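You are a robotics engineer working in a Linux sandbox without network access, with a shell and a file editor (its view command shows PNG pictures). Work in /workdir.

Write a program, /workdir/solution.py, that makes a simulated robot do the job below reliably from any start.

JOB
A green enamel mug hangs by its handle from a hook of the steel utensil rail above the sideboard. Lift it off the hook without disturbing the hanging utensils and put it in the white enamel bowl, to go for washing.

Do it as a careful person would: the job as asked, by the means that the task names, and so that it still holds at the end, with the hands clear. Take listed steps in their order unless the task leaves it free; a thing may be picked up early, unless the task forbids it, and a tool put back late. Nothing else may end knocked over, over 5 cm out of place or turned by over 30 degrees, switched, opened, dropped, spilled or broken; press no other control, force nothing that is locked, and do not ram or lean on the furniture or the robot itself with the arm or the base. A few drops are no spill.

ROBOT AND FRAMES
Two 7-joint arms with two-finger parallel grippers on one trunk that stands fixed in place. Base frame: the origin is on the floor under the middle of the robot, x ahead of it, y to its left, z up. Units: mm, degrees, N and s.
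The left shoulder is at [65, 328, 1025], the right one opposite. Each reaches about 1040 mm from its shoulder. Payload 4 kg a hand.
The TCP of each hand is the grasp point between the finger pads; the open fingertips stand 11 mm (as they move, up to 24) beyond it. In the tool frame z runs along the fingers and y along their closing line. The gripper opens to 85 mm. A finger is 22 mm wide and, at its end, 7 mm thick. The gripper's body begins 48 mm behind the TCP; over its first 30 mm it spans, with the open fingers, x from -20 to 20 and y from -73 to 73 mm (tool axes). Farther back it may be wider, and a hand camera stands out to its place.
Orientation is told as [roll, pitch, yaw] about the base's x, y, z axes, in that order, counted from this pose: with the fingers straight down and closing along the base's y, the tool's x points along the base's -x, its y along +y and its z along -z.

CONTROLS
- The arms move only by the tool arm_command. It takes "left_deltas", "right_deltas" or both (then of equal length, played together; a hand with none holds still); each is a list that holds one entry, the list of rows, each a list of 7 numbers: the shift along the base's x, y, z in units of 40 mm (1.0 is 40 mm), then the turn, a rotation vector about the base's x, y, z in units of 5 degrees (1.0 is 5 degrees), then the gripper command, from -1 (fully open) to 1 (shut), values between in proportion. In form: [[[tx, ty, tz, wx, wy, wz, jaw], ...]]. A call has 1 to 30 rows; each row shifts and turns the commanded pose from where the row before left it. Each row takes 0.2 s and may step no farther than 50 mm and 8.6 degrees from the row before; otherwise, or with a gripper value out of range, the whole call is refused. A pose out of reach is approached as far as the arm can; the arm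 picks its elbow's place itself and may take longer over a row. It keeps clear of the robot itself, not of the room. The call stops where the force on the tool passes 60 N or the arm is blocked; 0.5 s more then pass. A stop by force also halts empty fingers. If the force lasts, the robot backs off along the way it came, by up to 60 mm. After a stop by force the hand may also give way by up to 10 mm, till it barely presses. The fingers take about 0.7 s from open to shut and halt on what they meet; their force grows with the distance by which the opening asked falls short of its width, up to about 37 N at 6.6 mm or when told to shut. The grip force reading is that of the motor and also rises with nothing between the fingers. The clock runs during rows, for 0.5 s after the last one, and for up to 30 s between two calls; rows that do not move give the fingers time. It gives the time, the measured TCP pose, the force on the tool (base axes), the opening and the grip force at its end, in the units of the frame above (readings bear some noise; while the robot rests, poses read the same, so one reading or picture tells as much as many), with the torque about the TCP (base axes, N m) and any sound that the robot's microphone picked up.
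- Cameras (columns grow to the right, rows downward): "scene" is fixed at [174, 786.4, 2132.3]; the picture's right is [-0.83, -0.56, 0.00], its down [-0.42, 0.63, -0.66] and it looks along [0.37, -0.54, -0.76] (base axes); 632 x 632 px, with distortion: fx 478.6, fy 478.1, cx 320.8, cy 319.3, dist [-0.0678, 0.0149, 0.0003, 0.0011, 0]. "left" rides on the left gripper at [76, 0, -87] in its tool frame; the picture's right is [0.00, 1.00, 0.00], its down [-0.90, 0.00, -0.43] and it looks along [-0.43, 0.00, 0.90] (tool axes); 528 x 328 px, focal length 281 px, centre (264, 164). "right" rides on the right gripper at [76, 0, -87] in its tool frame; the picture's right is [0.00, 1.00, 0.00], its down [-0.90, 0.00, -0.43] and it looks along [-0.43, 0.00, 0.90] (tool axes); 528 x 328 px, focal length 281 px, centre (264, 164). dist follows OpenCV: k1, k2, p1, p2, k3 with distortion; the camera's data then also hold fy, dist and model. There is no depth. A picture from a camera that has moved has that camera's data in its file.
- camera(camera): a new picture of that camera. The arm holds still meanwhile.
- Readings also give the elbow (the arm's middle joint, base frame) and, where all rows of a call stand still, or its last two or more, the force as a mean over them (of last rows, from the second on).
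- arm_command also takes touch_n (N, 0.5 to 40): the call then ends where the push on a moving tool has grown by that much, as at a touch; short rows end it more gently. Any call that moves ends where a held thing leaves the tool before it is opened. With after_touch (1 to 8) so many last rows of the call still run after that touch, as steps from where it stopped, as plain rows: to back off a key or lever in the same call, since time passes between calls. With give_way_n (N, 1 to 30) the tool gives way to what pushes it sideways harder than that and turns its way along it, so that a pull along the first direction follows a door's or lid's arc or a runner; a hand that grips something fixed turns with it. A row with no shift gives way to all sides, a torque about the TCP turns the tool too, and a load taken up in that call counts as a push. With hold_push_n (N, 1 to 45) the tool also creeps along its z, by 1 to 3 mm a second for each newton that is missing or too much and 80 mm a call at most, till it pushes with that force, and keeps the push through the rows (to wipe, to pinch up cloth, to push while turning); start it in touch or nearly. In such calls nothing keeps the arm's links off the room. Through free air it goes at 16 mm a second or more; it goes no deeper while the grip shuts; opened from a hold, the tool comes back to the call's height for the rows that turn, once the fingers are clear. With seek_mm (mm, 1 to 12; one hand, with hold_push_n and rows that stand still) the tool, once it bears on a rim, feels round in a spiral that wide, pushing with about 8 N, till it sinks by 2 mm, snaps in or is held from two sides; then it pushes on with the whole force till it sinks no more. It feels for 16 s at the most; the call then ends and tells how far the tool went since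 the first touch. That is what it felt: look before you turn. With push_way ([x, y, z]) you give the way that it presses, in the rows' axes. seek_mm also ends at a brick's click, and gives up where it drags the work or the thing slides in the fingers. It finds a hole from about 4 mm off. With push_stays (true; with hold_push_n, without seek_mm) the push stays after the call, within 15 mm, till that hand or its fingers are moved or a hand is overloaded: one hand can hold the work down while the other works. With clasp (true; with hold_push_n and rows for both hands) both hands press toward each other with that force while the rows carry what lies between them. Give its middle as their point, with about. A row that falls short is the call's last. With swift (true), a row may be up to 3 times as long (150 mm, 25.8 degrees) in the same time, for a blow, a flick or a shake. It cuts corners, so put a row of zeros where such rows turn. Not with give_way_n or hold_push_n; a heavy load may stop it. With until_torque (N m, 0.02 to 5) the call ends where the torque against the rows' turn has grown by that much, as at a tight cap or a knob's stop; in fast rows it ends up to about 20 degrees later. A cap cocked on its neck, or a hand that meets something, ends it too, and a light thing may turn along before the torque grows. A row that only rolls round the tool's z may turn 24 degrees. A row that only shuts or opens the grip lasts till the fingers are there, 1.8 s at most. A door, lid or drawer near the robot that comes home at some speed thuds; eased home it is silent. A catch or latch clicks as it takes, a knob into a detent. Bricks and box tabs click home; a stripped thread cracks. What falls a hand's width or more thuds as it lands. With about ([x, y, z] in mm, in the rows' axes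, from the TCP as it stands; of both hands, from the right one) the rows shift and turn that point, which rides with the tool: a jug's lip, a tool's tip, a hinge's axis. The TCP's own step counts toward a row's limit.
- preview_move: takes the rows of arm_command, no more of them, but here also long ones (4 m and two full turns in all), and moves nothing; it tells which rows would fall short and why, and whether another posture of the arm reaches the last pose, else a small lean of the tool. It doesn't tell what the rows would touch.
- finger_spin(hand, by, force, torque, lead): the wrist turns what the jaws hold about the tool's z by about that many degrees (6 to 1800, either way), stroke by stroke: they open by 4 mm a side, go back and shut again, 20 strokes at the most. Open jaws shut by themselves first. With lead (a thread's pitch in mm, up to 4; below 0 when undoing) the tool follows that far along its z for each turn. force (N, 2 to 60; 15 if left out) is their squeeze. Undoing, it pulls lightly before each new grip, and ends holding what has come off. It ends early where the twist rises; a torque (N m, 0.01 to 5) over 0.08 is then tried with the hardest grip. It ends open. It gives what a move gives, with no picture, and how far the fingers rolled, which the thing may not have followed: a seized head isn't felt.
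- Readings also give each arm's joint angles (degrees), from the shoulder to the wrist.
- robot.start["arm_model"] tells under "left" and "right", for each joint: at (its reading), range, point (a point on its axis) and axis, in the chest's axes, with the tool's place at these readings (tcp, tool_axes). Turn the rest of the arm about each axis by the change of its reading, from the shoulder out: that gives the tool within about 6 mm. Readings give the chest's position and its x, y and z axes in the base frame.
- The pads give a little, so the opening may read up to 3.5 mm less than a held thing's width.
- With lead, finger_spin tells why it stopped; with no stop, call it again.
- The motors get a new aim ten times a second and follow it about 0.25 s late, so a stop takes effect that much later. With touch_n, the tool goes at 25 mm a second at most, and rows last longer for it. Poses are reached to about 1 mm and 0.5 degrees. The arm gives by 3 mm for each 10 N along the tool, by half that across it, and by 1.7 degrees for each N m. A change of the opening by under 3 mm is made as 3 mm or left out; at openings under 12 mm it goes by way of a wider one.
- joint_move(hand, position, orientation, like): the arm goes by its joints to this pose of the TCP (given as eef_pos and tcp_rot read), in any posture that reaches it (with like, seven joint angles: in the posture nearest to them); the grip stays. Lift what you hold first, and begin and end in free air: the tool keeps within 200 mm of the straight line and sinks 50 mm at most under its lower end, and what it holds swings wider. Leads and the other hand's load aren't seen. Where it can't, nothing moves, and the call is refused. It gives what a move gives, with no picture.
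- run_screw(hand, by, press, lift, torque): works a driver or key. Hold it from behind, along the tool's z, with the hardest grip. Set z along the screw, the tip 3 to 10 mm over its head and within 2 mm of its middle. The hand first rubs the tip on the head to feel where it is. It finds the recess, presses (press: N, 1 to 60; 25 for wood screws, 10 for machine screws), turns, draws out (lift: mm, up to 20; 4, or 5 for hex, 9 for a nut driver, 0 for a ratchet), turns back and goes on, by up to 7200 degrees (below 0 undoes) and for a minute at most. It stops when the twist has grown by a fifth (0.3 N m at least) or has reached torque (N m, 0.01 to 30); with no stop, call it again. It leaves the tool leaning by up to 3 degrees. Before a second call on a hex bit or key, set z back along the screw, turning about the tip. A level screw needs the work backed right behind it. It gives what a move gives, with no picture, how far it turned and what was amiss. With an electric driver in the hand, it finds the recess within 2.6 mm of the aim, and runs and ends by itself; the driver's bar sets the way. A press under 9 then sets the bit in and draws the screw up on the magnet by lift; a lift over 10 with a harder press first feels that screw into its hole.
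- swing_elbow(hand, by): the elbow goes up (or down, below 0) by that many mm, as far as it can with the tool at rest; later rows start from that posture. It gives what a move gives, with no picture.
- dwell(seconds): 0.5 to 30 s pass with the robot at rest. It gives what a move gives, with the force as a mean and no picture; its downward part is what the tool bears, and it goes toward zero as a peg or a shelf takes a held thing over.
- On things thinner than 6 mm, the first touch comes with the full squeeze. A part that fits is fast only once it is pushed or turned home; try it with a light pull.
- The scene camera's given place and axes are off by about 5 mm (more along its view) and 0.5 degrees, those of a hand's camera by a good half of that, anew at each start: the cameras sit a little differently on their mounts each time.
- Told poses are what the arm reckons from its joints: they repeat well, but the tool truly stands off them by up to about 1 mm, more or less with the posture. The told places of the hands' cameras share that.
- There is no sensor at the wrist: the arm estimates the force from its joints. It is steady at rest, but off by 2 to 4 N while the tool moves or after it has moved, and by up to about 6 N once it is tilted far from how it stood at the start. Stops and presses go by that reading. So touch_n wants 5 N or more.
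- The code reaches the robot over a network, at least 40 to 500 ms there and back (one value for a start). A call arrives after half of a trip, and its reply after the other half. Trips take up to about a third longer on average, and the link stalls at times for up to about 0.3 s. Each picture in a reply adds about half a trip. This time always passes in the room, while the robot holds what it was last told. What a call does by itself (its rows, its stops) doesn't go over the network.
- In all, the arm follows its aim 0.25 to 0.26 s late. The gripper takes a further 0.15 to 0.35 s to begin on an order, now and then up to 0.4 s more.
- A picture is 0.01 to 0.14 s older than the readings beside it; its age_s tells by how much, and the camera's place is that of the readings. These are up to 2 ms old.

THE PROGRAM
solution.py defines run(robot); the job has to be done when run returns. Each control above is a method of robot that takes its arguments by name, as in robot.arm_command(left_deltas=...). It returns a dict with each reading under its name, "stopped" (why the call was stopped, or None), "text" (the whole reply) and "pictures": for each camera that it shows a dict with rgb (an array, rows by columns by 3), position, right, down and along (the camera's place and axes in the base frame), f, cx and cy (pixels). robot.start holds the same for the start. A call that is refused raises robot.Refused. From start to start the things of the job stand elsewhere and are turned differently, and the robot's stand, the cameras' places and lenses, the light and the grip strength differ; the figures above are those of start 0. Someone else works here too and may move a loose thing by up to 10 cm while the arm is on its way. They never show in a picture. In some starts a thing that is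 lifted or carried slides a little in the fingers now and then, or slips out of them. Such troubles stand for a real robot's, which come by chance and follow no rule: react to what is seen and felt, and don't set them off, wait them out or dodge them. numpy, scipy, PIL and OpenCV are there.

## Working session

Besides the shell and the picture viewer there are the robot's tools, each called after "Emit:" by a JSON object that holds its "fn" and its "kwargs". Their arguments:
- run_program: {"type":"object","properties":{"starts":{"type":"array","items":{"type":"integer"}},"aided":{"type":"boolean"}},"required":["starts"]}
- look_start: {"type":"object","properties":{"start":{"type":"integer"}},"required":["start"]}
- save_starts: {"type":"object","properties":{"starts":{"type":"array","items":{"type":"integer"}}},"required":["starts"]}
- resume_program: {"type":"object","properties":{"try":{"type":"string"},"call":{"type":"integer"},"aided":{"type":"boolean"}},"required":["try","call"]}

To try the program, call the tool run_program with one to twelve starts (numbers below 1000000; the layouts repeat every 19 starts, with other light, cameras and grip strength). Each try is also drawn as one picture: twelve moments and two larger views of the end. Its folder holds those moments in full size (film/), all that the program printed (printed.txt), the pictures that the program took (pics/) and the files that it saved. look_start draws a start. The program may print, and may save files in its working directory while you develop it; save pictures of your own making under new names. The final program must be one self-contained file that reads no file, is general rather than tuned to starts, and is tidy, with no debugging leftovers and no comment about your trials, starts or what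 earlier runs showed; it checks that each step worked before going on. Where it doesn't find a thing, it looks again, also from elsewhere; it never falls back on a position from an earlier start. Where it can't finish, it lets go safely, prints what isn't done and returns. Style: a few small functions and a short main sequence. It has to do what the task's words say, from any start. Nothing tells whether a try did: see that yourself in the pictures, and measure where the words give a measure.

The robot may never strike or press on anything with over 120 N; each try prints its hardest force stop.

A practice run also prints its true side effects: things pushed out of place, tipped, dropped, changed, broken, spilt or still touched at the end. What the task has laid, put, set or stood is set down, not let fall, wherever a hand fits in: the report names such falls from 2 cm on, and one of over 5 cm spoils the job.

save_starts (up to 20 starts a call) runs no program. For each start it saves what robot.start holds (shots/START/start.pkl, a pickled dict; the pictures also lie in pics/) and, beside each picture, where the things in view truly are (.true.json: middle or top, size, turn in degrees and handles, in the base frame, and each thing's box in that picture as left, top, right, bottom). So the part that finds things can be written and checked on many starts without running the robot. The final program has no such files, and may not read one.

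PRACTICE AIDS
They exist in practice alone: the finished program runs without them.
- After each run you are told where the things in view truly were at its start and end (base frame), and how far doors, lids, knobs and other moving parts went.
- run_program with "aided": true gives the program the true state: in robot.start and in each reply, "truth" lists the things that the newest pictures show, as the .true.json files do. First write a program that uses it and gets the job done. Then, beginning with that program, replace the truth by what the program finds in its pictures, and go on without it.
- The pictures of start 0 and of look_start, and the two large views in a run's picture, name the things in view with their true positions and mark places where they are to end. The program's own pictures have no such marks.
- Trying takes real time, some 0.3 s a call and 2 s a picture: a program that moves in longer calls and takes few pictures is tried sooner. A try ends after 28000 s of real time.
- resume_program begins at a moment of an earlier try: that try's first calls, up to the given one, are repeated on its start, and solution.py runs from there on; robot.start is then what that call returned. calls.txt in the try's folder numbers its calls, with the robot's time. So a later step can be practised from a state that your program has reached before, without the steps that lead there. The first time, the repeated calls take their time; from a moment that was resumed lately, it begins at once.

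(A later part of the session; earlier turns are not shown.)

View /workdir/runs/018_start1900/film.png

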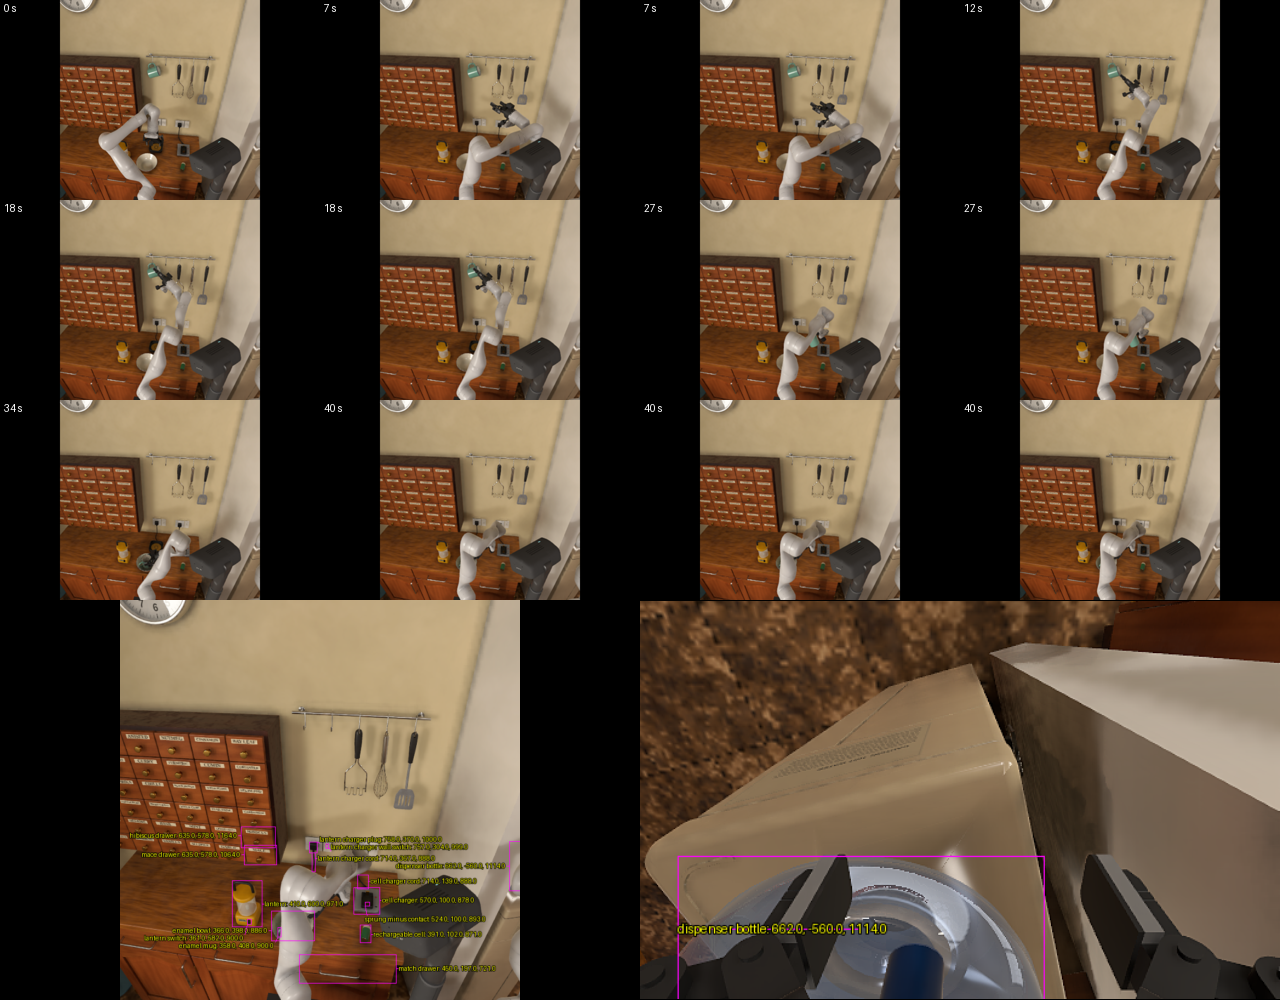

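Emit:
{"fn": "run_program", "kwargs": {"starts": [1910,1911,1912,1913,1914,1915,1916,1917,1918]}}

```text
start 1910: the program ran to its end; ended at 44 s after 25 calls; force stops 0; side effects: none; picture: runs/019_start1910/film.png
truly, at the start (base frame, mm): enamel mug middle [666.0, 337.0, 1558.0], turned 89.0 degrees; enamel bowl middle [316.0, 304.0, 886.0], turned 170.0 degrees; hibiscus drawer middle [585.0, 528.0, 1164.0], slid to 0.0 (shut 0.0, open 117.0); lantern middle [360.0, 550.0, 971.0], turned -90.0 degrees; mace drawer middle [585.0, 528.0, 1064.0], slid to 0.0 (shut 0.0, open 117.0); lantern charger middle [520.0, 300.0, 870.0], turned -90.0 degrees; lantern switch middle [311.0, 532.0, 900.0], turned to -9.0 degrees (shut -9.0, open 9.0); cardamom drawer middle [585.0, 528.0, 1264.0], slid to 0.0 (shut 0.0, open 117.0); dispenser bottle middle [612.0, -610.0, 1114.0], turned -115.0 degrees; lantern charger plug middle [708.0, 320.0, 1000.0], turned -90.0 degrees; lantern charger wall switch middle [707.0, 254.0, 999.0], turned to 9.0 degrees (shut -9.0, open 9.0); selim pod drawer middle [585.0, 528.0, 1364.0], slid to 0.0 (shut 0.0, open 117.0); lantern charger cord middle [664.0, 317.0, 888.0]; sprung minus contact middle [474.0, 50.0, 893.0], slid to -0.0 (shut 0.0, open 4.0); rechargeable cell middle [341.0, 52.0, 871.0], turned -10.0 degrees; lemon grass drawer middle [585.0, 663.0, 1164.0], slid to 0.0 (shut 0.0, open 117.0)
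truly, at the end (base frame, mm): enamel mug middle [307.0, 314.0, 900.0], turned 137.0 degrees; enamel bowl middle [316.0, 304.0, 886.0], turned 170.0 degrees; rechargeable cell middle [341.0, 52.0, 871.0], turned -10.0 degrees; sprung minus contact middle [474.0, 50.0, 893.0], slid to -0.0 (shut 0.0, open 4.0); lantern charger middle [520.0, 300.0, 870.0], turned -90.0 degrees; cell charger middle [520.0, 50.0, 878.0], turned -90.0 degrees; match drawer middle [400.0, 147.0, 721.0], slid to 0.0 (shut 0.0, open 281.0); lantern switch middle [311.0, 532.0, 900.0], turned to -9.0 degrees (shut -9.0, open 9.0); dispenser bottle middle [612.0, -610.0, 1114.0], turned -115.0 degrees; lantern middle [360.0, 550.0, 971.0], turned -90.0 degrees; lantern charger cord middle [664.0, 317.0, 888.0]; lantern charger wall switch middle [707.0, 254.0, 999.0], turned to 9.0 degrees (shut -9.0, open 9.0); lantern charger plug middle [708.0, 320.0, 1000.0], turned -90.0 degrees; cell charger cord middle [664.0, 89.0, 888.0]; cell charger plug middle [708.0, 100.0, 1000.0], turned -90.0 degrees; mace drawer middle [585.0, 528.0, 1064.0], slid to 0.0 (shut 0.0, open 117.0)
truly, parts that move: hibiscus drawer slides from 0 (shut) to 117 (open) mm: 0 at the start, 0 to 0 on the way, 0 at the end; mace drawer slides from 0 (shut) to 117 (open) mm: 0 at the start, 0 to 0 on the way, 0 at the end; lantern switch turns from -9 (shut) to 9 (open) degrees: -9 at the start, -9 to -9 on the way, -9 at the end; cardamom drawer slides from 0 (shut) to 117 (open) mm: 0 at the start, 0 to 0 on the way, 0 at the end; lantern charger wall switch turns from -9 (shut) to 9 (open) degrees: 9 at the start, 9 to 9 on the way, 9 at the end; selim pod drawer slides from 0 (shut) to 117 (open) mm: 0 at the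 start, 0 to 0 on the way, 0 at the end; sprung minus contact slides from 0 (shut) to 4 (open) mm: -0 at the start, -0 to -0 on the way, -0 at the end; lemon grass drawer slides from 0 (shut) to 117 (open) mm: 0 at the start, 0 to 0 on the way, 0 at the end
Done: the mug is in the bowl.

start 1911: the program ran to its end; ended at 53 s after 27 calls; force stops 0; side effects: none; picture: runs/019_start1911/film.png
truly, at the start (base frame, mm): enamel mug middle [716.0, 337.0, 1558.0], turned 89.0 degrees; enamel bowl middle [368.0, 254.0, 886.0], turned 7.0 degrees; lantern middle [410.0, 550.0, 971.0], turned -90.0 degrees; lantern switch middle [361.0, 532.0, 900.0], turned to -9.0 degrees (shut -9.0, open 9.0); hibiscus drawer middle [635.0, 528.0, 1164.0], slid to 0.0 (shut 0.0, open 117.0); mace drawer middle [635.0, 528.0, 1064.0], slid to 0.0 (shut 0.0, open 117.0); lantern charger middle [570.0, 300.0, 870.0], turned -90.0 degrees; cardamom drawer middle [635.0, 528.0, 1264.0], slid to 0.0 (shut 0.0, open 117.0); sprung minus contact middle [524.0, 50.0, 893.0], slid to -0.0 (shut 0.0, open 4.0); rechargeable cell middle [391.0, 52.0, 871.0], turned -10.0 degrees; cell charger middle [570.0, 50.0, 878.0], turned -90.0 degrees; lantern charger plug middle [758.0, 320.0, 1000.0], turned -90.0 degrees; cell charger wall switch middle [757.0, 34.0, 999.0], turned to 9.0 degrees (shut -9.0, open 9.0); selim pod drawer middle [635.0, 528.0, 1364.0], slid to 0.0 (shut 0.0, open 117.0); lantern charger wall switch middle [757.0, 254.0, 999.0], turned to 9.0 degrees (shut -9.0, open 9.0); lantern charger cord middle [714.0, 317.0, 888.0]
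truly, at the end (base frame, mm): enamel mug middle [358.0, 257.0, 900.0], turned 144.0 degrees; enamel bowl middle [368.0, 254.0, 886.0], turned 7.0 degrees; rechargeable cell middle [391.0, 52.0, 871.0], turned -10.0 degrees; sprung minus contact middle [524.0, 50.0, 893.0], slid to -0.0 (shut 0.0, open 4.0); cell charger middle [570.0, 50.0, 878.0], turned -90.0 degrees; lantern charger middle [570.0, 300.0, 870.0], turned -90.0 degrees; match drawer middle [450.0, 147.0, 721.0], slid to 0.0 (shut 0.0, open 281.0); lantern switch middle [361.0, 532.0, 900.0], turned to -9.0 degrees (shut -9.0, open 9.0); cell charger cord middle [714.0, 89.0, 888.0]; cell charger plug middle [758.0, 100.0, 1000.0], turned -90.0 degrees; lantern middle [410.0, 550.0, 971.0], turned -90.0 degrees; cell charger wall switch middle [757.0, 34.0, 999.0], turned to 9.0 degrees (shut -9.0, open 9.0); lantern charger wall switch middle [757.0, 254.0, 999.0], turned to 9.0 degrees (shut -9.0, open 9.0); lantern charger cord middle [714.0, 317.0, 888.0]; lantern charger plug middle [758.0, 320.0, 1000.0], turned -90.0 degrees; turner middle [710.0, -60.0, 1446.0], turned 180.0 degrees
truly, parts that move: lantern switch turns from -9 (shut) to 9 (open) degrees: -9 at the start, -9 to -9 on the way, -9 at the end; hibiscus drawer slides from 0 (shut) to 117 (open) mm: 0 at the start, 0 to 0 on the way, 0 at the end; mace drawer slides from 0 (shut) to 117 (open) mm: 0 at the start, 0 to 0 on the way, 0 at the end; cardamom drawer slides from 0 (shut) to 117 (open) mm: 0 at the start, 0 to 0 on the way, 0 at the end; sprung minus contact slides from 0 (shut) to 4 (open) mm: -0 at the start, -0 to -0 on the way, -0 at the end; cell charger wall switch turns from -9 (shut) to 9 (open) degrees: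 9 at the start, 9 to 9 on the way, 9 at the end; selim pod drawer slides from 0 (shut) to 117 (open) mm: 0 at the start, 0 to 0 on the way, 0 at the end; lantern charger wall switch turns from -9 (shut) to 9 (open) degrees: 9 at the start, 9 to 9 on the way, 9 at the end
Done: the mug is in the bowl.

start 1912: the program ran to its end; ended at 42 s after 26 calls; force stops 0; side effects: none; picture: runs/019_start1912/film.png
truly, at the start (base frame, mm): enamel mug middle [716.0, -313.0, 1558.0], turned 89.0 degrees; enamel bowl middle [359.0, -311.0, 886.0], turned -87.0 degrees; basil drawer middle [635.0, 283.0, 1164.0], slid to 0.0 (shut 0.0, open 117.0); vanilla drawer middle [635.0, 283.0, 1064.0], slid to 0.0 (shut 0.0, open 117.0); sesame drawer middle [635.0, 418.0, 1164.0], slid to 0.0 (shut 0.0, open 117.0); tamarind drawer middle [635.0, 418.0, 1064.0], slid to 0.0 (shut 0.0, open 117.0); dried shrimp drawer middle [635.0, 283.0, 1264.0], slid to 0.0 (shut 0.0, open 117.0); locust bean drawer middle [635.0, 418.0, 1264.0], slid to 0.0 (shut 0.0, open 117.0); lantern middle [410.0, -100.0, 971.0], turned -90.0 degrees; lantern switch middle [361.0, -118.0, 900.0], turned to -9.0 degrees (shut -9.0, open 9.0); mint drawer middle [635.0, 148.0, 1164.0], slid to 0.0 (shut 0.0, open 117.0); allspice drawer middle [635.0, 148.0, 1064.0], slid to 0.0 (shut 0.0, open 117.0); lantern charger middle [570.0, -350.0, 870.0], turned -90.0 degrees; hibiscus drawer middle [635.0, -122.0, 1164.0], slid to 0.0 (shut 0.0, open 117.0); mustard seed drawer middle [635.0, 553.0, 1164.0], slid to 0.0 (shut 0.0, open 117.0); mace drawer middle [635.0, -122.0, 1064.0], slid to 0.0 (shut 0.0, open 117.0)
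truly, at the end (base frame, mm): enamel mug middle [350.0, -301.0, 900.0], turned 137.0 degrees; enamel bowl middle [359.0, -311.0, 886.0], turned -87.0 degrees; basil drawer middle [635.0, 283.0, 1164.0], slid to 0.0 (shut 0.0, open 117.0); rechargeable cell middle [391.0, -598.0, 871.0], turned -10.0 degrees; vanilla drawer middle [635.0, 283.0, 1064.0], slid to 0.0 (shut 0.0, open 117.0); sesame drawer middle [635.0, 418.0, 1164.0], slid to 0.0 (shut 0.0, open 117.0); lantern charger middle [570.0, -350.0, 870.0], turned -90.0 degrees; tamarind drawer middle [635.0, 418.0, 1064.0], slid to 0.0 (shut 0.0, open 117.0); dried shrimp drawer middle [635.0, 283.0, 1264.0], slid to 0.0 (shut 0.0, open 117.0); locust bean drawer middle [635.0, 418.0, 1264.0], slid to 0.0 (shut 0.0, open 117.0); sprung minus contact middle [524.0, -600.0, 893.0], slid to -0.0 (shut 0.0, open 4.0); lantern switch middle [361.0, -118.0, 900.0], turned to -9.0 degrees (shut -9.0, open 9.0); lantern middle [410.0, -100.0, 971.0], turned -90.0 degrees; mint drawer middle [635.0, 148.0, 1164.0], slid to 0.0 (shut 0.0, open 117.0); allspice drawer middle [635.0, 148.0, 1064.0], slid to 0.0 (shut 0.0, open 117.0); mustard seed drawer middle [635.0, 553.0, 1164.0], slid to 0.0 (shut 0.0, open 117.0)
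truly, parts that move: basil drawer slides from 0 (shut) to 117 (open) mm: 0 at the start, 0 to 0 on the way, 0 at the end; vanilla drawer slides from 0 (shut) to 117 (open) mm: 0 at the start, 0 to 0 on the way, 0 at the end; sesame drawer slides from 0 (shut) to 117 (open) mm: 0 at the start, 0 to 0 on the way, 0 at the end; tamarind drawer slides from 0 (shut) to 117 (open) mm: 0 at the start, 0 to 0 on the way, 0 at the end; dried shrimp drawer slides from 0 (shut) to 117 (open) mm: 0 at the start, 0 to 0 on the way, 0 at the end; locust bean drawer slides from 0 (shut) to 117 (open) mm: 0 at the start, 0 to 0 on the way, 0 at the end; lantern switch turns from -9 (shut) to 9 (open) degrees: -9 at the start, -9 to -9 on the way, -9 at the end; mint drawer slides from 0 (shut) to 117 (open) mm: 0 at the start, 0 to 0 on the way, 0 at the end
Done: the mug is in the bowl.

start 1913: the program ran to its end; ended at 43 s after 25 calls; force stops 0; side effects: none; picture: runs/019_start1913/film.png
truly, at the start (base frame, mm): enamel mug middle [666.0, 337.0, 1558.0], turned 89.0 degrees; enamel bowl middle [330.0, 357.0, 886.0], turned 11.0 degrees; hibiscus drawer middle [585.0, 528.0, 1164.0], slid to 0.0 (shut 0.0, open 117.0); lantern middle [360.0, 550.0, 971.0], turned -90.0 degrees; mace drawer middle [585.0, 528.0, 1064.0], slid to 0.0 (shut 0.0, open 117.0); lantern charger middle [520.0, 300.0, 870.0], turned -90.0 degrees; lantern switch middle [311.0, 532.0, 900.0], turned to -9.0 degrees (shut -9.0, open 9.0); cardamom drawer middle [585.0, 528.0, 1264.0], slid to 0.0 (shut 0.0, open 117.0); dispenser bottle middle [612.0, -610.0, 1114.0], turned -115.0 degrees; selim pod drawer middle [585.0, 528.0, 1364.0], slid to 0.0 (shut 0.0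, open 117.0); lantern charger cord middle [664.0, 317.0, 888.0]; sprung minus contact middle [474.0, 50.0, 893.0], slid to -0.0 (shut 0.0, open 4.0); rechargeable cell middle [341.0, 52.0, 871.0], turned -10.0 degrees; lemon grass drawer middle [585.0, 663.0, 1164.0], slid to 0.0 (shut 0.0, open 117.0); garlic drawer middle [585.0, 663.0, 1064.0], slid to 0.0 (shut 0.0, open 117.0); star anise drawer middle [585.0, 663.0, 1264.0], slid to 0.0 (shut 0.0, open 117.0)
truly, at the end (base frame, mm): enamel mug middle [320.0, 364.0, 900.0], turned 138.0 degrees; enamel bowl middle [330.0, 357.0, 886.0], turned 11.0 degrees; lantern charger middle [520.0, 300.0, 870.0], turned -90.0 degrees; lantern switch middle [311.0, 532.0, 900.0], turned to -9.0 degrees (shut -9.0, open 9.0); lantern middle [360.0, 550.0, 971.0], turned -90.0 degrees; dispenser bottle middle [612.0, -610.0, 1114.0], turned -115.0 degrees; match drawer middle [400.0, 147.0, 721.0], slid to 0.0 (shut 0.0, open 281.0); mace drawer middle [585.0, 528.0, 1064.0], slid to 0.0 (shut 0.0, open 117.0); lantern charger cord middle [664.0, 317.0, 888.0]; lantern charger plug middle [708.0, 320.0, 1000.0], turned -90.0 degrees; hibiscus drawer middle [585.0, 528.0, 1164.0], slid to 0.0 (shut 0.0, open 117.0); lantern charger wall switch middle [707.0, 254.0, 999.0], turned to 9.0 degrees (shut -9.0, open 9.0); cell charger plug middle [708.0, 100.0, 1000.0], turned -90.0 degrees; cell charger cord middle [664.0, 89.0, 888.0]; cardamom drawer middle [585.0, 528.0, 1264.0], slid to 0.0 (shut 0.0, open 117.0)
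truly, parts that move: hibiscus drawer slides from 0 (shut) to 117 (open) mm: 0 at the start, 0 to 0 on the way, 0 at the end; mace drawer slides from 0 (shut) to 117 (open) mm: 0 at the start, 0 to 0 on the way, 0 at the end; lantern switch turns from -9 (shut) to 9 (open) degrees: -9 at the start, -9 to -9 on the way, -9 at the end; cardamom drawer slides from 0 (shut) to 117 (open) mm: 0 at the start, 0 to 0 on the way, 0 at the end; selim pod drawer slides from 0 (shut) to 117 (open) mm: 0 at the start, 0 to 0 on the way, 0 at the end; sprung minus contact slides from 0 (shut) to 4 (open) mm: -0 at the start, -0 to -0 on the way, -0 at the end; lemon grass drawer slides from 0 (shut) to 117 (open) mm: 0 at the start, 0 to 0 on the way, 0 at the end; garlic drawer slides from 0 (shut) to 117 (open) mm: 0 at the start, 0 to 0 on the way, 0 at the end
Done: the mug is in the bowl.

start 1914: the program ran to its end; ended at 40 s after 25 calls; force stops 0; side effects: none; picture: runs/019_start1914/film.png
truly, at the start (base frame, mm): enamel mug middle [666.0, 337.0, 1558.0], turned 89.0 degrees; enamel bowl middle [329.0, 235.0, 886.0], turned 172.0 degrees; hibiscus drawer middle [585.0, 528.0, 1164.0], slid to 0.0 (shut 0.0, open 117.0); lantern middle [360.0, 550.0, 971.0], turned -90.0 degrees; mace drawer middle [585.0, 528.0, 1064.0], slid to 0.0 (shut 0.0, open 117.0); lantern charger middle [520.0, 300.0, 870.0], turned -90.0 degrees; lantern switch middle [311.0, 532.0, 900.0], turned to -9.0 degrees (shut -9.0, open 9.0); cardamom drawer middle [585.0, 528.0, 1264.0], slid to 0.0 (shut 0.0, open 117.0); dispenser bottle middle [612.0, -610.0, 1114.0], turned -115.0 degrees; lantern charger plug middle [708.0, 320.0, 1000.0], turned -90.0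 degrees; lantern charger wall switch middle [707.0, 254.0, 999.0], turned to 9.0 degrees (shut -9.0, open 9.0); selim pod drawer middle [585.0, 528.0, 1364.0], slid to 0.0 (shut 0.0, open 117.0); lantern charger cord middle [664.0, 317.0, 888.0]; sprung minus contact middle [474.0, 50.0, 893.0], slid to -0.0 (shut 0.0, open 4.0); rechargeable cell middle [341.0, 52.0, 871.0], turned -10.0 degrees; lemon grass drawer middle [585.0, 663.0, 1164.0], slid to 0.0 (shut 0.0, open 117.0)
truly, at the end (base frame, mm): enamel mug middle [319.0, 245.0, 900.0], turned 139.0 degrees; enamel bowl middle [329.0, 235.0, 886.0], turned 172.0 degrees; rechargeable cell middle [341.0, 52.0, 871.0], turned -10.0 degrees; cell charger middle [520.0, 50.0, 878.0], turned -90.0 degrees; lantern charger middle [520.0, 300.0, 870.0], turned -90.0 degrees; match drawer middle [400.0, 147.0, 721.0], slid to 0.0 (shut 0.0, open 281.0); dispenser bottle middle [612.0, -610.0, 1114.0], turned -115.0 degrees; cell charger cord middle [664.0, 89.0, 888.0]; cell charger plug middle [708.0, 100.0, 1000.0], turned -90.0 degrees; lantern charger wall switch middle [707.0, 254.0, 999.0], turned to 9.0 degrees (shut -9.0, open 9.0); cell charger wall switch middle [707.0, 34.0, 999.0], turned to 9.0 degrees (shut -9.0, open 9.0); lantern switch middle [311.0, 532.0, 900.0], turned to -9.0 degrees (shut -9.0, open 9.0); lantern charger cord middle [664.0, 317.0, 888.0]; lantern charger plug middle [708.0, 320.0, 1000.0], turned -90.0 degrees; lantern middle [360.0, 550.0, 971.0], turned -90.0 degrees
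truly, parts that move: hibiscus drawer slides from 0 (shut) to 117 (open) mm: 0 at the start, 0 to 0 on the way, 0 at the end; mace drawer slides from 0 (shut) to 117 (open) mm: 0 at the start, 0 to 0 on the way, 0 at the end; lantern switch turns from -9 (shut) to 9 (open) degrees: -9 at the start, -9 to -9 on the way, -9 at the end; cardamom drawer slides from 0 (shut) to 117 (open) mm: 0 at the start, 0 to 0 on the way, 0 at the end; lantern charger wall switch turns from -9 (shut) to 9 (open) degrees: 9 at the start, 9 to 9 on the way, 9 at the end; selim pod drawer slides from 0 (shut) to 117 (open) mm: 0 at the start, 0 to 0 on the way, 0 at the end; sprung minus contact slides from 0 (shut) to 4 (open) mm: -0 at the start, -0 to -0 on the way, -0 at the end; lemon grass drawer slides from 0 (shut) to 117 (open) mm: 0 at the start, 0 to 0 on the way, 0 at the end
Done: the mug is in the bowl.

start 1915: the program ran to its end; ended at 58 s after 28 calls; force stops 0; side effects: none; picture: runs/019_start1915/film.png
truly, at the start (base frame, mm): enamel mug middle [709.0, -516.0, 1558.0], turned 44.0 degrees; enamel bowl middle [537.0, -250.0, 886.0], turned 47.0 degrees; rechargeable cell middle [278.0, -487.0, 871.0], turned -55.0 degrees; sprung minus contact middle [370.0, -582.0, 893.0], slid to -0.0 (shut 0.0, open 4.0); lantern charger middle [580.0, -438.0, 870.0], turned -135.0 degrees; lantern middle [643.0, -148.0, 971.0], turned -135.0 degrees; lantern switch middle [596.0, -127.0, 900.0], turned to -9.0 degrees (shut -9.0, open 9.0); cell charger middle [403.0, -615.0, 878.0], turned -135.0 degrees; hibiscus drawer middle [787.0, -324.0, 1164.0], slid to 0.0 (shut 0.0, open 117.0); mace drawer middle [787.0, -324.0, 1064.0], slid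 to 0.0 (shut 0.0, open 117.0); match drawer middle [387.0, -462.0, 721.0], slid to 0.0 (shut 0.0, open 281.0); cardamom drawer middle [787.0, -324.0, 1264.0], slid to 0.0 (shut 0.0, open 117.0); cell charger plug middle [571.0, -712.0, 1000.0], turned -135.0 degrees; lantern charger cord middle [694.0, -529.0, 888.0]
truly, at the end (base frame, mm): enamel mug middle [537.0, -238.0, 900.0], turned 91.0 degrees; enamel bowl middle [537.0, -250.0, 886.0], turned 47.0 degrees; lantern charger middle [580.0, -438.0, 870.0], turned -135.0 degrees; lantern middle [643.0, -148.0, 971.0], turned -135.0 degrees; lantern switch middle [596.0, -127.0, 900.0], turned to -9.0 degrees (shut -9.0, open 9.0); mace drawer middle [787.0, -324.0, 1064.0], slid to 0.0 (shut 0.0, open 117.0); rechargeable cell middle [278.0, -487.0, 871.0], turned -55.0 degrees; hibiscus drawer middle [787.0, -324.0, 1164.0], slid to 0.0 (shut 0.0, open 117.0); lantern charger cord middle [694.0, -529.0, 888.0]; cell charger middle [403.0, -615.0, 878.0], turned -135.0 degrees; match drawer middle [387.0, -462.0, 721.0], slid to 0.0 (shut 0.0, open 281.0); cardamom drawer middle [787.0, -324.0, 1264.0], slid to 0.0 (shut 0.0, open 117.0); cell charger plug middle [571.0, -712.0, 1000.0], turned -135.0 degrees; garlic drawer middle [882.0, -228.0, 1064.0], slid to 0.0 (shut 0.0, open 117.0); cell charger cord middle [533.0, -689.0, 888.0]; lemon grass drawer middle [882.0, -228.0, 1164.0], slid to 0.0 (shut 0.0, open 117.0)
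truly, parts that move: sprung minus contact slides from 0 (shut) to 4 (open) mm: -0 at the start, -0 to -0 on the way, -0 at the end; lantern switch turns from -9 (shut) to 9 (open) degrees: -9 at the start, -9 to -9 on the way, -9 at the end; hibiscus drawer slides from 0 (shut) to 117 (open) mm: 0 at the start, 0 to 0 on the way, 0 at the end; mace drawer slides from 0 (shut) to 117 (open) mm: 0 at the start, 0 to 0 on the way, 0 at the end; match drawer slides from 0 (shut) to 281 (open) mm: 0 at the start, 0 to 0 on the way, 0 at the end; cardamom drawer slides from 0 (shut) to 117 (open) mm: 0 at the start, 0 to 0 on the way, 0 at the end; selim pod drawer slides from 0 (shut) to 117 (open) mm: 0 at the start, 0 to 0 on the way, 0 at the end; coriander drawer slides from 0 (shut) to 117 (open) mm: 0 at the start, 0 to 0 on the way, 0 at the end
Done: the mug is in the bowl.

start 1916: the program ran to its end; ended at 44 s after 25 calls; force stops 0; side effects: none; picture: runs/019_start1916/film.png
truly, at the start (base frame, mm): enamel mug middle [666.0, 337.0, 1558.0], turned 89.0 degrees; enamel bowl middle [337.0, 331.0, 886.0], turned -6.0 degrees; hibiscus drawer middle [585.0, 528.0, 1164.0], slid to 0.0 (shut 0.0, open 117.0); lantern middle [360.0, 550.0, 971.0], turned -90.0 degrees; mace drawer middle [585.0, 528.0, 1064.0], slid to 0.0 (shut 0.0, open 117.0); lantern charger middle [520.0, 300.0, 870.0], turned -90.0 degrees; lantern switch middle [311.0, 532.0, 900.0], turned to -9.0 degrees (shut -9.0, open 9.0); cardamom drawer middle [585.0, 528.0, 1264.0], slid to 0.0 (shut 0.0, open 117.0); dispenser bottle middle [612.0, -610.0, 1114.0], turned -115.0 degrees; selim pod drawer middle [585.0, 528.0, 1364.0], slid to 0.0 (shut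 0.0, open 117.0); lantern charger cord middle [664.0, 317.0, 888.0]; sprung minus contact middle [474.0, 50.0, 893.0], slid to -0.0 (shut 0.0, open 4.0); rechargeable cell middle [341.0, 52.0, 871.0], turned -10.0 degrees; lemon grass drawer middle [585.0, 663.0, 1164.0], slid to 0.0 (shut 0.0, open 117.0); garlic drawer middle [585.0, 663.0, 1064.0], slid to 0.0 (shut 0.0, open 117.0); star anise drawer middle [585.0, 663.0, 1264.0], slid to 0.0 (shut 0.0, open 117.0)
truly, at the end (base frame, mm): enamel mug middle [328.0, 342.0, 900.0], turned 139.0 degrees; enamel bowl middle [337.0, 331.0, 886.0], turned -6.0 degrees; lantern charger middle [520.0, 300.0, 870.0], turned -90.0 degrees; lantern switch middle [311.0, 532.0, 900.0], turned to -9.0 degrees (shut -9.0, open 9.0); lantern middle [360.0, 550.0, 971.0], turned -90.0 degrees; cell charger middle [520.0, 50.0, 878.0], turned -90.0 degrees; match drawer middle [400.0, 147.0, 721.0], slid to 0.0 (shut 0.0, open 281.0); dispenser bottle middle [612.0, -610.0, 1114.0], turned -115.0 degrees; lantern charger cord middle [664.0, 317.0, 888.0]; lantern charger plug middle [708.0, 320.0, 1000.0], turned -90.0 degrees; mace drawer middle [585.0, 528.0, 1064.0], slid to 0.0 (shut 0.0, open 117.0); lantern charger wall switch middle [707.0, 254.0, 999.0], turned to 9.0 degrees (shut -9.0, open 9.0); hibiscus drawer middle [585.0, 528.0, 1164.0], slid to 0.0 (shut 0.0, open 117.0); cell charger plug middle [708.0, 100.0, 1000.0], turned -90.0 degrees; cell charger cord middle [664.0, 89.0, 888.0]; cell charger wall switch middle [707.0, 34.0, 999.0], turned to 9.0 degrees (shut -9.0, open 9.0)
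truly, parts that move: hibiscus drawer slides from 0 (shut) to 117 (open) mm: 0 at the start, 0 to 0 on the way, 0 at the end; mace drawer slides from 0 (shut) to 117 (open) mm: 0 at the start, 0 to 0 on the way, 0 at the end; lantern switch turns from -9 (shut) to 9 (open) degrees: -9 at the start, -9 to -9 on the way, -9 at the end; cardamom drawer slides from 0 (shut) to 117 (open) mm: 0 at the start, 0 to 0 on the way, 0 at the end; selim pod drawer slides from 0 (shut) to 117 (open) mm: 0 at the start, 0 to 0 on the way, 0 at the end; sprung minus contact slides from 0 (shut) to 4 (open) mm: -0 at the start, -0 to -0 on the way, -0 at the end; lemon grass drawer slides from 0 (shut) to 117 (open) mm: 0 at the start, 0 to 0 on the way, 0 at the end; garlic drawer slides from 0 (shut) to 117 (open) mm: 0 at the start, 0 to 0 on the way, 0 at the end
Done: the mug is in the bowl.

start 1917: the program ran to its end; ended at 49 s after 26 calls; force stops 0; side effects: none; picture: runs/019_start1917/film.png
truly, at the start (base frame, mm): enamel mug middle [716.0, -313.0, 1558.0], turned 89.0 degrees; enamel bowl middle [361.0, -318.0, 886.0], turned 91.0 degrees; basil drawer middle [635.0, 283.0, 1164.0], slid to 0.0 (shut 0.0, open 117.0); vanilla drawer middle [635.0, 283.0, 1064.0], slid to 0.0 (shut 0.0, open 117.0); sesame drawer middle [635.0, 418.0, 1164.0], slid to 0.0 (shut 0.0, open 117.0); tamarind drawer middle [635.0, 418.0, 1064.0], slid to 0.0 (shut 0.0, open 117.0); dried shrimp drawer middle [635.0, 283.0, 1264.0], slid to 0.0 (shut 0.0, open 117.0); locust bean drawer middle [635.0, 418.0, 1264.0], slid to 0.0 (shut 0.0, open 117.0); lantern middle [410.0, -100.0, 971.0], turned -90.0 degrees; lantern switch middle [361.0, -118.0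, 900.0], turned to -9.0 degrees (shut -9.0, open 9.0); mint drawer middle [635.0, 148.0, 1164.0], slid to 0.0 (shut 0.0, open 117.0); allspice drawer middle [635.0, 148.0, 1064.0], slid to 0.0 (shut 0.0, open 117.0); lantern charger middle [570.0, -350.0, 870.0], turned -90.0 degrees; hibiscus drawer middle [635.0, -122.0, 1164.0], slid to 0.0 (shut 0.0, open 117.0); mustard seed drawer middle [635.0, 553.0, 1164.0], slid to 0.0 (shut 0.0, open 117.0); mace drawer middle [635.0, -122.0, 1064.0], slid to 0.0 (shut 0.0, open 117.0)
truly, at the end (base frame, mm): enamel mug middle [352.0, -307.0, 900.0], turned 137.0 degrees; enamel bowl middle [360.0, -317.0, 886.0], turned 91.0 degrees; rechargeable cell middle [391.0, -598.0, 871.0], turned -10.0 degrees; basil drawer middle [635.0, 283.0, 1164.0], slid to 0.0 (shut 0.0, open 117.0); vanilla drawer middle [635.0, 283.0, 1064.0], slid to 0.0 (shut 0.0, open 117.0); sesame drawer middle [635.0, 418.0, 1164.0], slid to 0.0 (shut 0.0, open 117.0); lantern charger middle [570.0, -350.0, 870.0], turned -90.0 degrees; tamarind drawer middle [635.0, 418.0, 1064.0], slid to 0.0 (shut 0.0, open 117.0); sprung minus contact middle [524.0, -600.0, 893.0], slid to -0.0 (shut 0.0, open 4.0); dried shrimp drawer middle [635.0, 283.0, 1264.0], slid to 0.0 (shut 0.0, open 117.0); locust bean drawer middle [635.0, 418.0, 1264.0], slid to 0.0 (shut 0.0, open 117.0); lantern switch middle [361.0, -118.0, 900.0], turned to -9.0 degrees (shut -9.0, open 9.0); lantern middle [410.0, -100.0, 971.0], turned -90.0 degrees; mint drawer middle [635.0, 148.0, 1164.0], slid to 0.0 (shut 0.0, open 117.0); allspice drawer middle [635.0, 148.0, 1064.0], slid to 0.0 (shut 0.0, open 117.0); cell charger middle [570.0, -600.0, 878.0], turned -90.0 degrees
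truly, parts that move: basil drawer slides from 0 (shut) to 117 (open) mm: 0 at the start, 0 to 0 on the way, 0 at the end; vanilla drawer slides from 0 (shut) to 117 (open) mm: 0 at the start, 0 to 0 on the way, 0 at the end; sesame drawer slides from 0 (shut) to 117 (open) mm: 0 at the start, 0 to 0 on the way, 0 at the end; tamarind drawer slides from 0 (shut) to 117 (open) mm: 0 at the start, 0 to 0 on the way, 0 at the end; dried shrimp drawer slides from 0 (shut) to 117 (open) mm: 0 at the start, 0 to 0 on the way, 0 at the end; locust bean drawer slides from 0 (shut) to 117 (open) mm: 0 at the start, 0 to 0 on the way, 0 at the end; lantern switch turns from -9 (shut) to 9 (open) degrees: -9 at the start, -9 to -9 on the way, -9 at the end; mint drawer slides from 0 (shut) to 117 (open) mm: 0 at the start, 0 to 0 on the way, 0 at the end
Done: the mug is in the bowl.

start 1918: the program ran to its end; ended at 66 s after 28 calls; force stops 0; side effects: none; picture: runs/019_start1918/film.png
truly, at the start (base frame, mm): enamel mug middle [709.0, -516.0, 1558.0], turned 44.0 degrees; enamel bowl middle [441.0, -302.0, 886.0], turned -53.0 degrees; rechargeable cell middle [278.0, -487.0, 871.0], turned -55.0 degrees; sprung minus contact middle [370.0, -582.0, 893.0], slid to -0.0 (shut 0.0, open 4.0); lantern charger middle [580.0, -438.0, 870.0], turned -135.0 degrees; lantern middle [643.0, -148.0, 971.0], turned -135.0 degrees; lantern switch middle [596.0, -127.0, 900.0], turned to -9.0 degrees (shut -9.0, open 9.0); cell charger middle [403.0, -615.0, 878.0], turned -135.0 degrees; hibiscus drawer middle [787.0, -324.0, 1164.0], slid to 0.0 (shut 0.0, open 117.0); mace drawer middle [787.0, -324.0, 1064.0], slid to 0.0 (shut 0.0, open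 117.0); match drawer middle [387.0, -462.0, 721.0], slid to 0.0 (shut 0.0, open 281.0); cardamom drawer middle [787.0, -324.0, 1264.0], slid to 0.0 (shut 0.0, open 117.0); lantern charger cord middle [694.0, -529.0, 888.0]
truly, at the end (base frame, mm): enamel mug middle [440.0, -289.0, 900.0], turned 95.0 degrees; enamel bowl middle [441.0, -302.0, 886.0], turned -53.0 degrees; rechargeable cell middle [278.0, -487.0, 871.0], turned -55.0 degrees; sprung minus contact middle [370.0, -582.0, 893.0], slid to -0.0 (shut 0.0, open 4.0); lantern charger middle [580.0, -438.0, 870.0], turned -135.0 degrees; cell charger middle [403.0, -615.0, 878.0], turned -135.0 degrees; match drawer middle [387.0, -462.0, 721.0], slid to 0.0 (shut 0.0, open 281.0); lantern switch middle [596.0, -127.0, 900.0], turned to -9.0 degrees (shut -9.0, open 9.0); lantern middle [643.0, -148.0, 971.0], turned -135.0 degrees; lantern charger cord middle [694.0, -529.0, 888.0]; lantern charger wall switch middle [680.0, -603.0, 999.0], turned to 9.0 degrees (shut -9.0, open 9.0); lantern charger plug middle [727.0, -557.0, 1000.0], turned -135.0 degrees; cell charger plug middle [571.0, -712.0, 1000.0], turned -135.0 degrees; cell charger cord middle [533.0, -689.0, 888.0]; mace drawer middle [787.0, -324.0, 1064.0], slid to 0.0 (shut 0.0, open 117.0); hibiscus drawer middle [787.0, -324.0, 1164.0], slid to 0.0 (shut 0.0, open 117.0)
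truly, parts that move: sprung minus contact slides from 0 (shut) to 4 (open) mm: -0 at the start, -0 to -0 on the way, -0 at the end; lantern switch turns from -9 (shut) to 9 (open) degrees: -9 at the start, -9 to -9 on the way, -9 at the end; hibiscus drawer slides from 0 (shut) to 117 (open) mm: 0 at the start, 0 to 0 on the way, 0 at the end; mace drawer slides from 0 (shut) to 117 (open) mm: 0 at the start, 0 to 0 on the way, 0 at the end; match drawer slides from 0 (shut) to 281 (open) mm: 0 at the start, 0 to 0 on the way, 0 at the end; cardamom drawer slides from 0 (shut) to 117 (open) mm: 0 at the start, 0 to 0 on the way, 0 at the end; selim pod drawer slides from 0 (shut) to 117 (open) mm: 0 at the start, 0 to 0 on the way, 0 at the end; coriander drawer slides from 0 (shut) to 117 (open) mm: 0 at the start, 0 to 0 on the way, 0 at the end
Done: the mug is in the bowl.
```

```bash
cd /workdir && ls runs | tail -25 && ls runs/018_start1900/pics && cat runs/018_start190*/printed.txt
```

```text
016_start29
016_start6
017_start0
017_start15
017_start3
017_start9
018_start1900
018_start1901
018_start1902
018_start1903
018_start1904
018_start1905
018_start1906
018_start1907
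018_start1908
018_start1909
019_start1910
019_start1911
019_start1912
019_start1913
019_start1914
019_start1915
019_start1916
019_start1917
019_start1918
000_left.json
000_left.png
000_right.json
000_right.png
000_scene.json
000_scene.png
001_left.json
001_left.png
003_left.json
003_left.png
006_left.json
006_left.png
008_left.json
008_left.png
010_left.json
010_left.png
020_left.json
020_left.png
022_left.json
022_left.png
031_left.json
031_left.png
Done: the mug is in the bowl.
Done: the mug is in the bowl.
Done: the mug is in the bowl.
Done: the mug is in the bowl.
Done: the mug is in the bowl.
Done: the mug is in the bowl.
Done: the mug is in the bowl.
Done: the mug is in the bowl.
Done: the mug is in the bowl.
Done: the mug is in the bowl.
```

```bash
cd /workdir && python3 - <<'E'
import glob, os
from PIL import Image, ImageDraw
ds = sorted(glob.glob('runs/018_*')+glob.glob('runs/019_*'))
W,H=316,196
M=Image.new('RGB',(W*5,H*4))
for i,d in enumerate(ds):
    p=sorted(x for x in glob.glob(d+'/pics/*.png') if 'scene' not in x)[-1]
    im=Image.open(p).convert('RGB').resize((W,H)); ImageDraw.Draw(im).text((4,4),d[-4:],fill=(255,255,0))
    M.paste(im,((i%5)*W,(i//5)*H))
M.save('dev/final_montage.png')
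E
cat runs/019_*/printed.txt | sort | uniq -c
```

```text
      9 Done: the mug is in the bowl.
```

View /workdir/dev/final_montage.png

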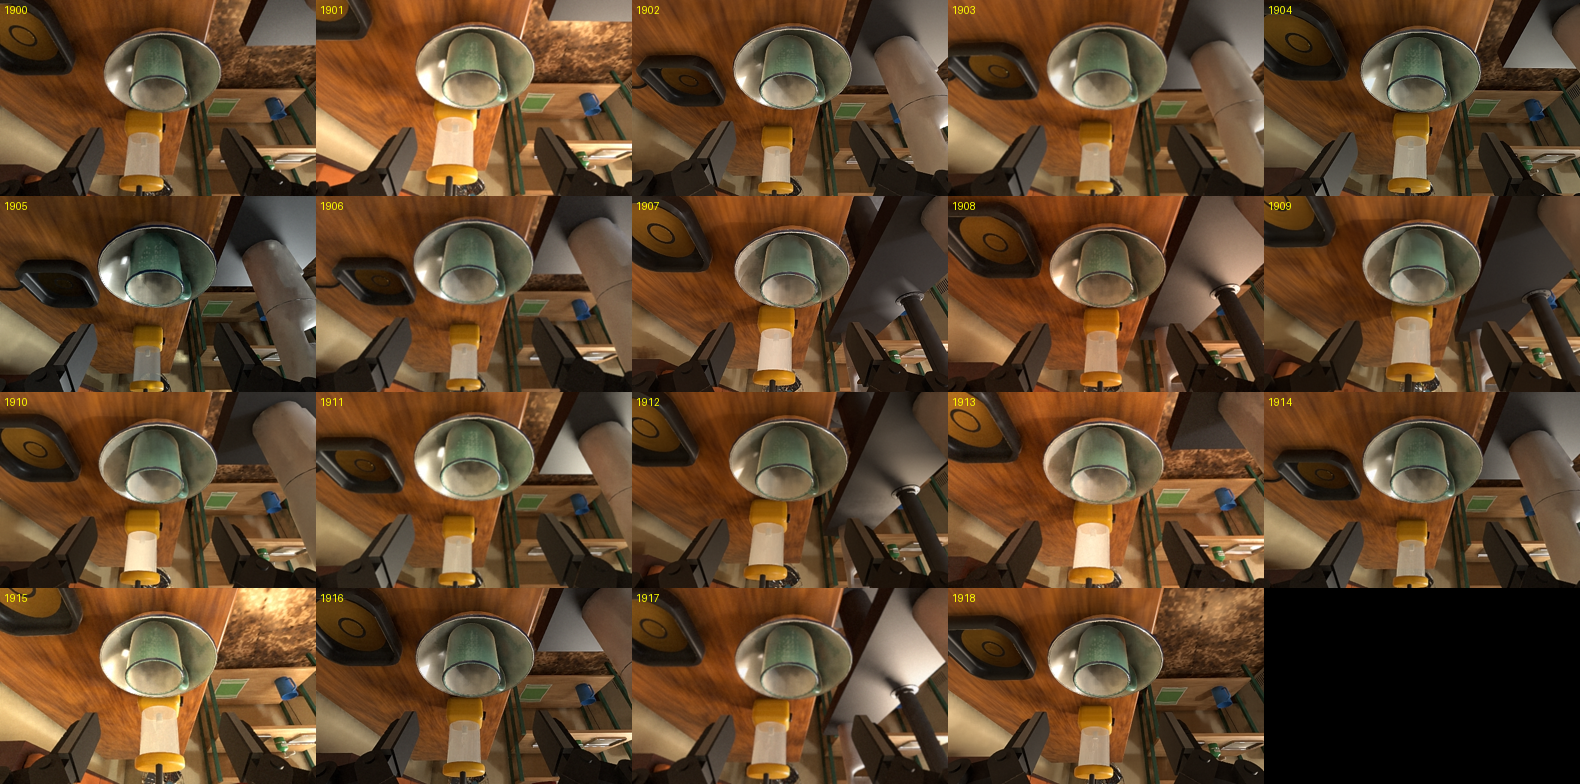

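View /workdir/runs/019_start1918/film.png

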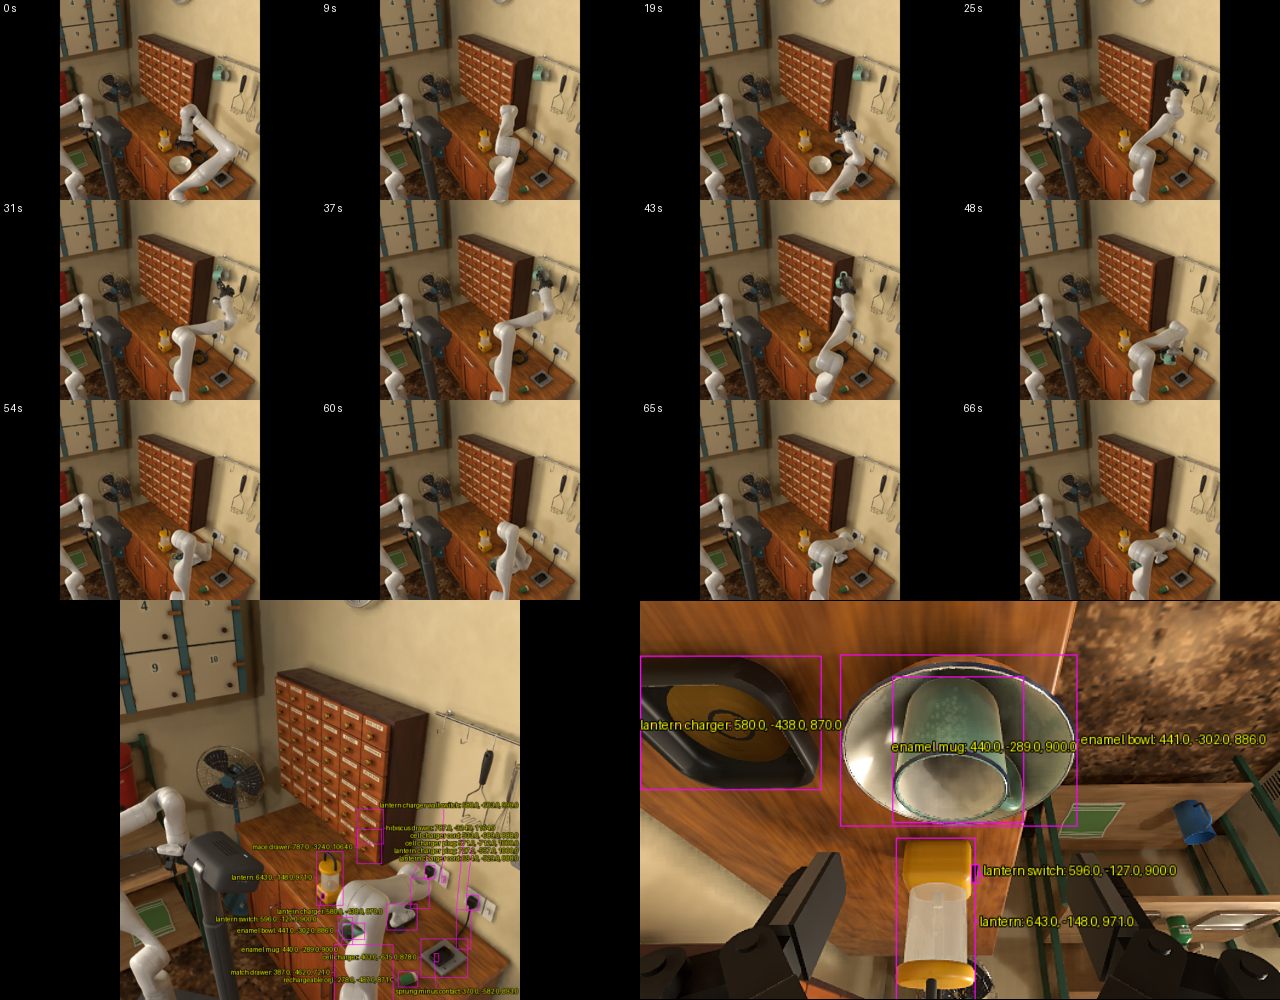

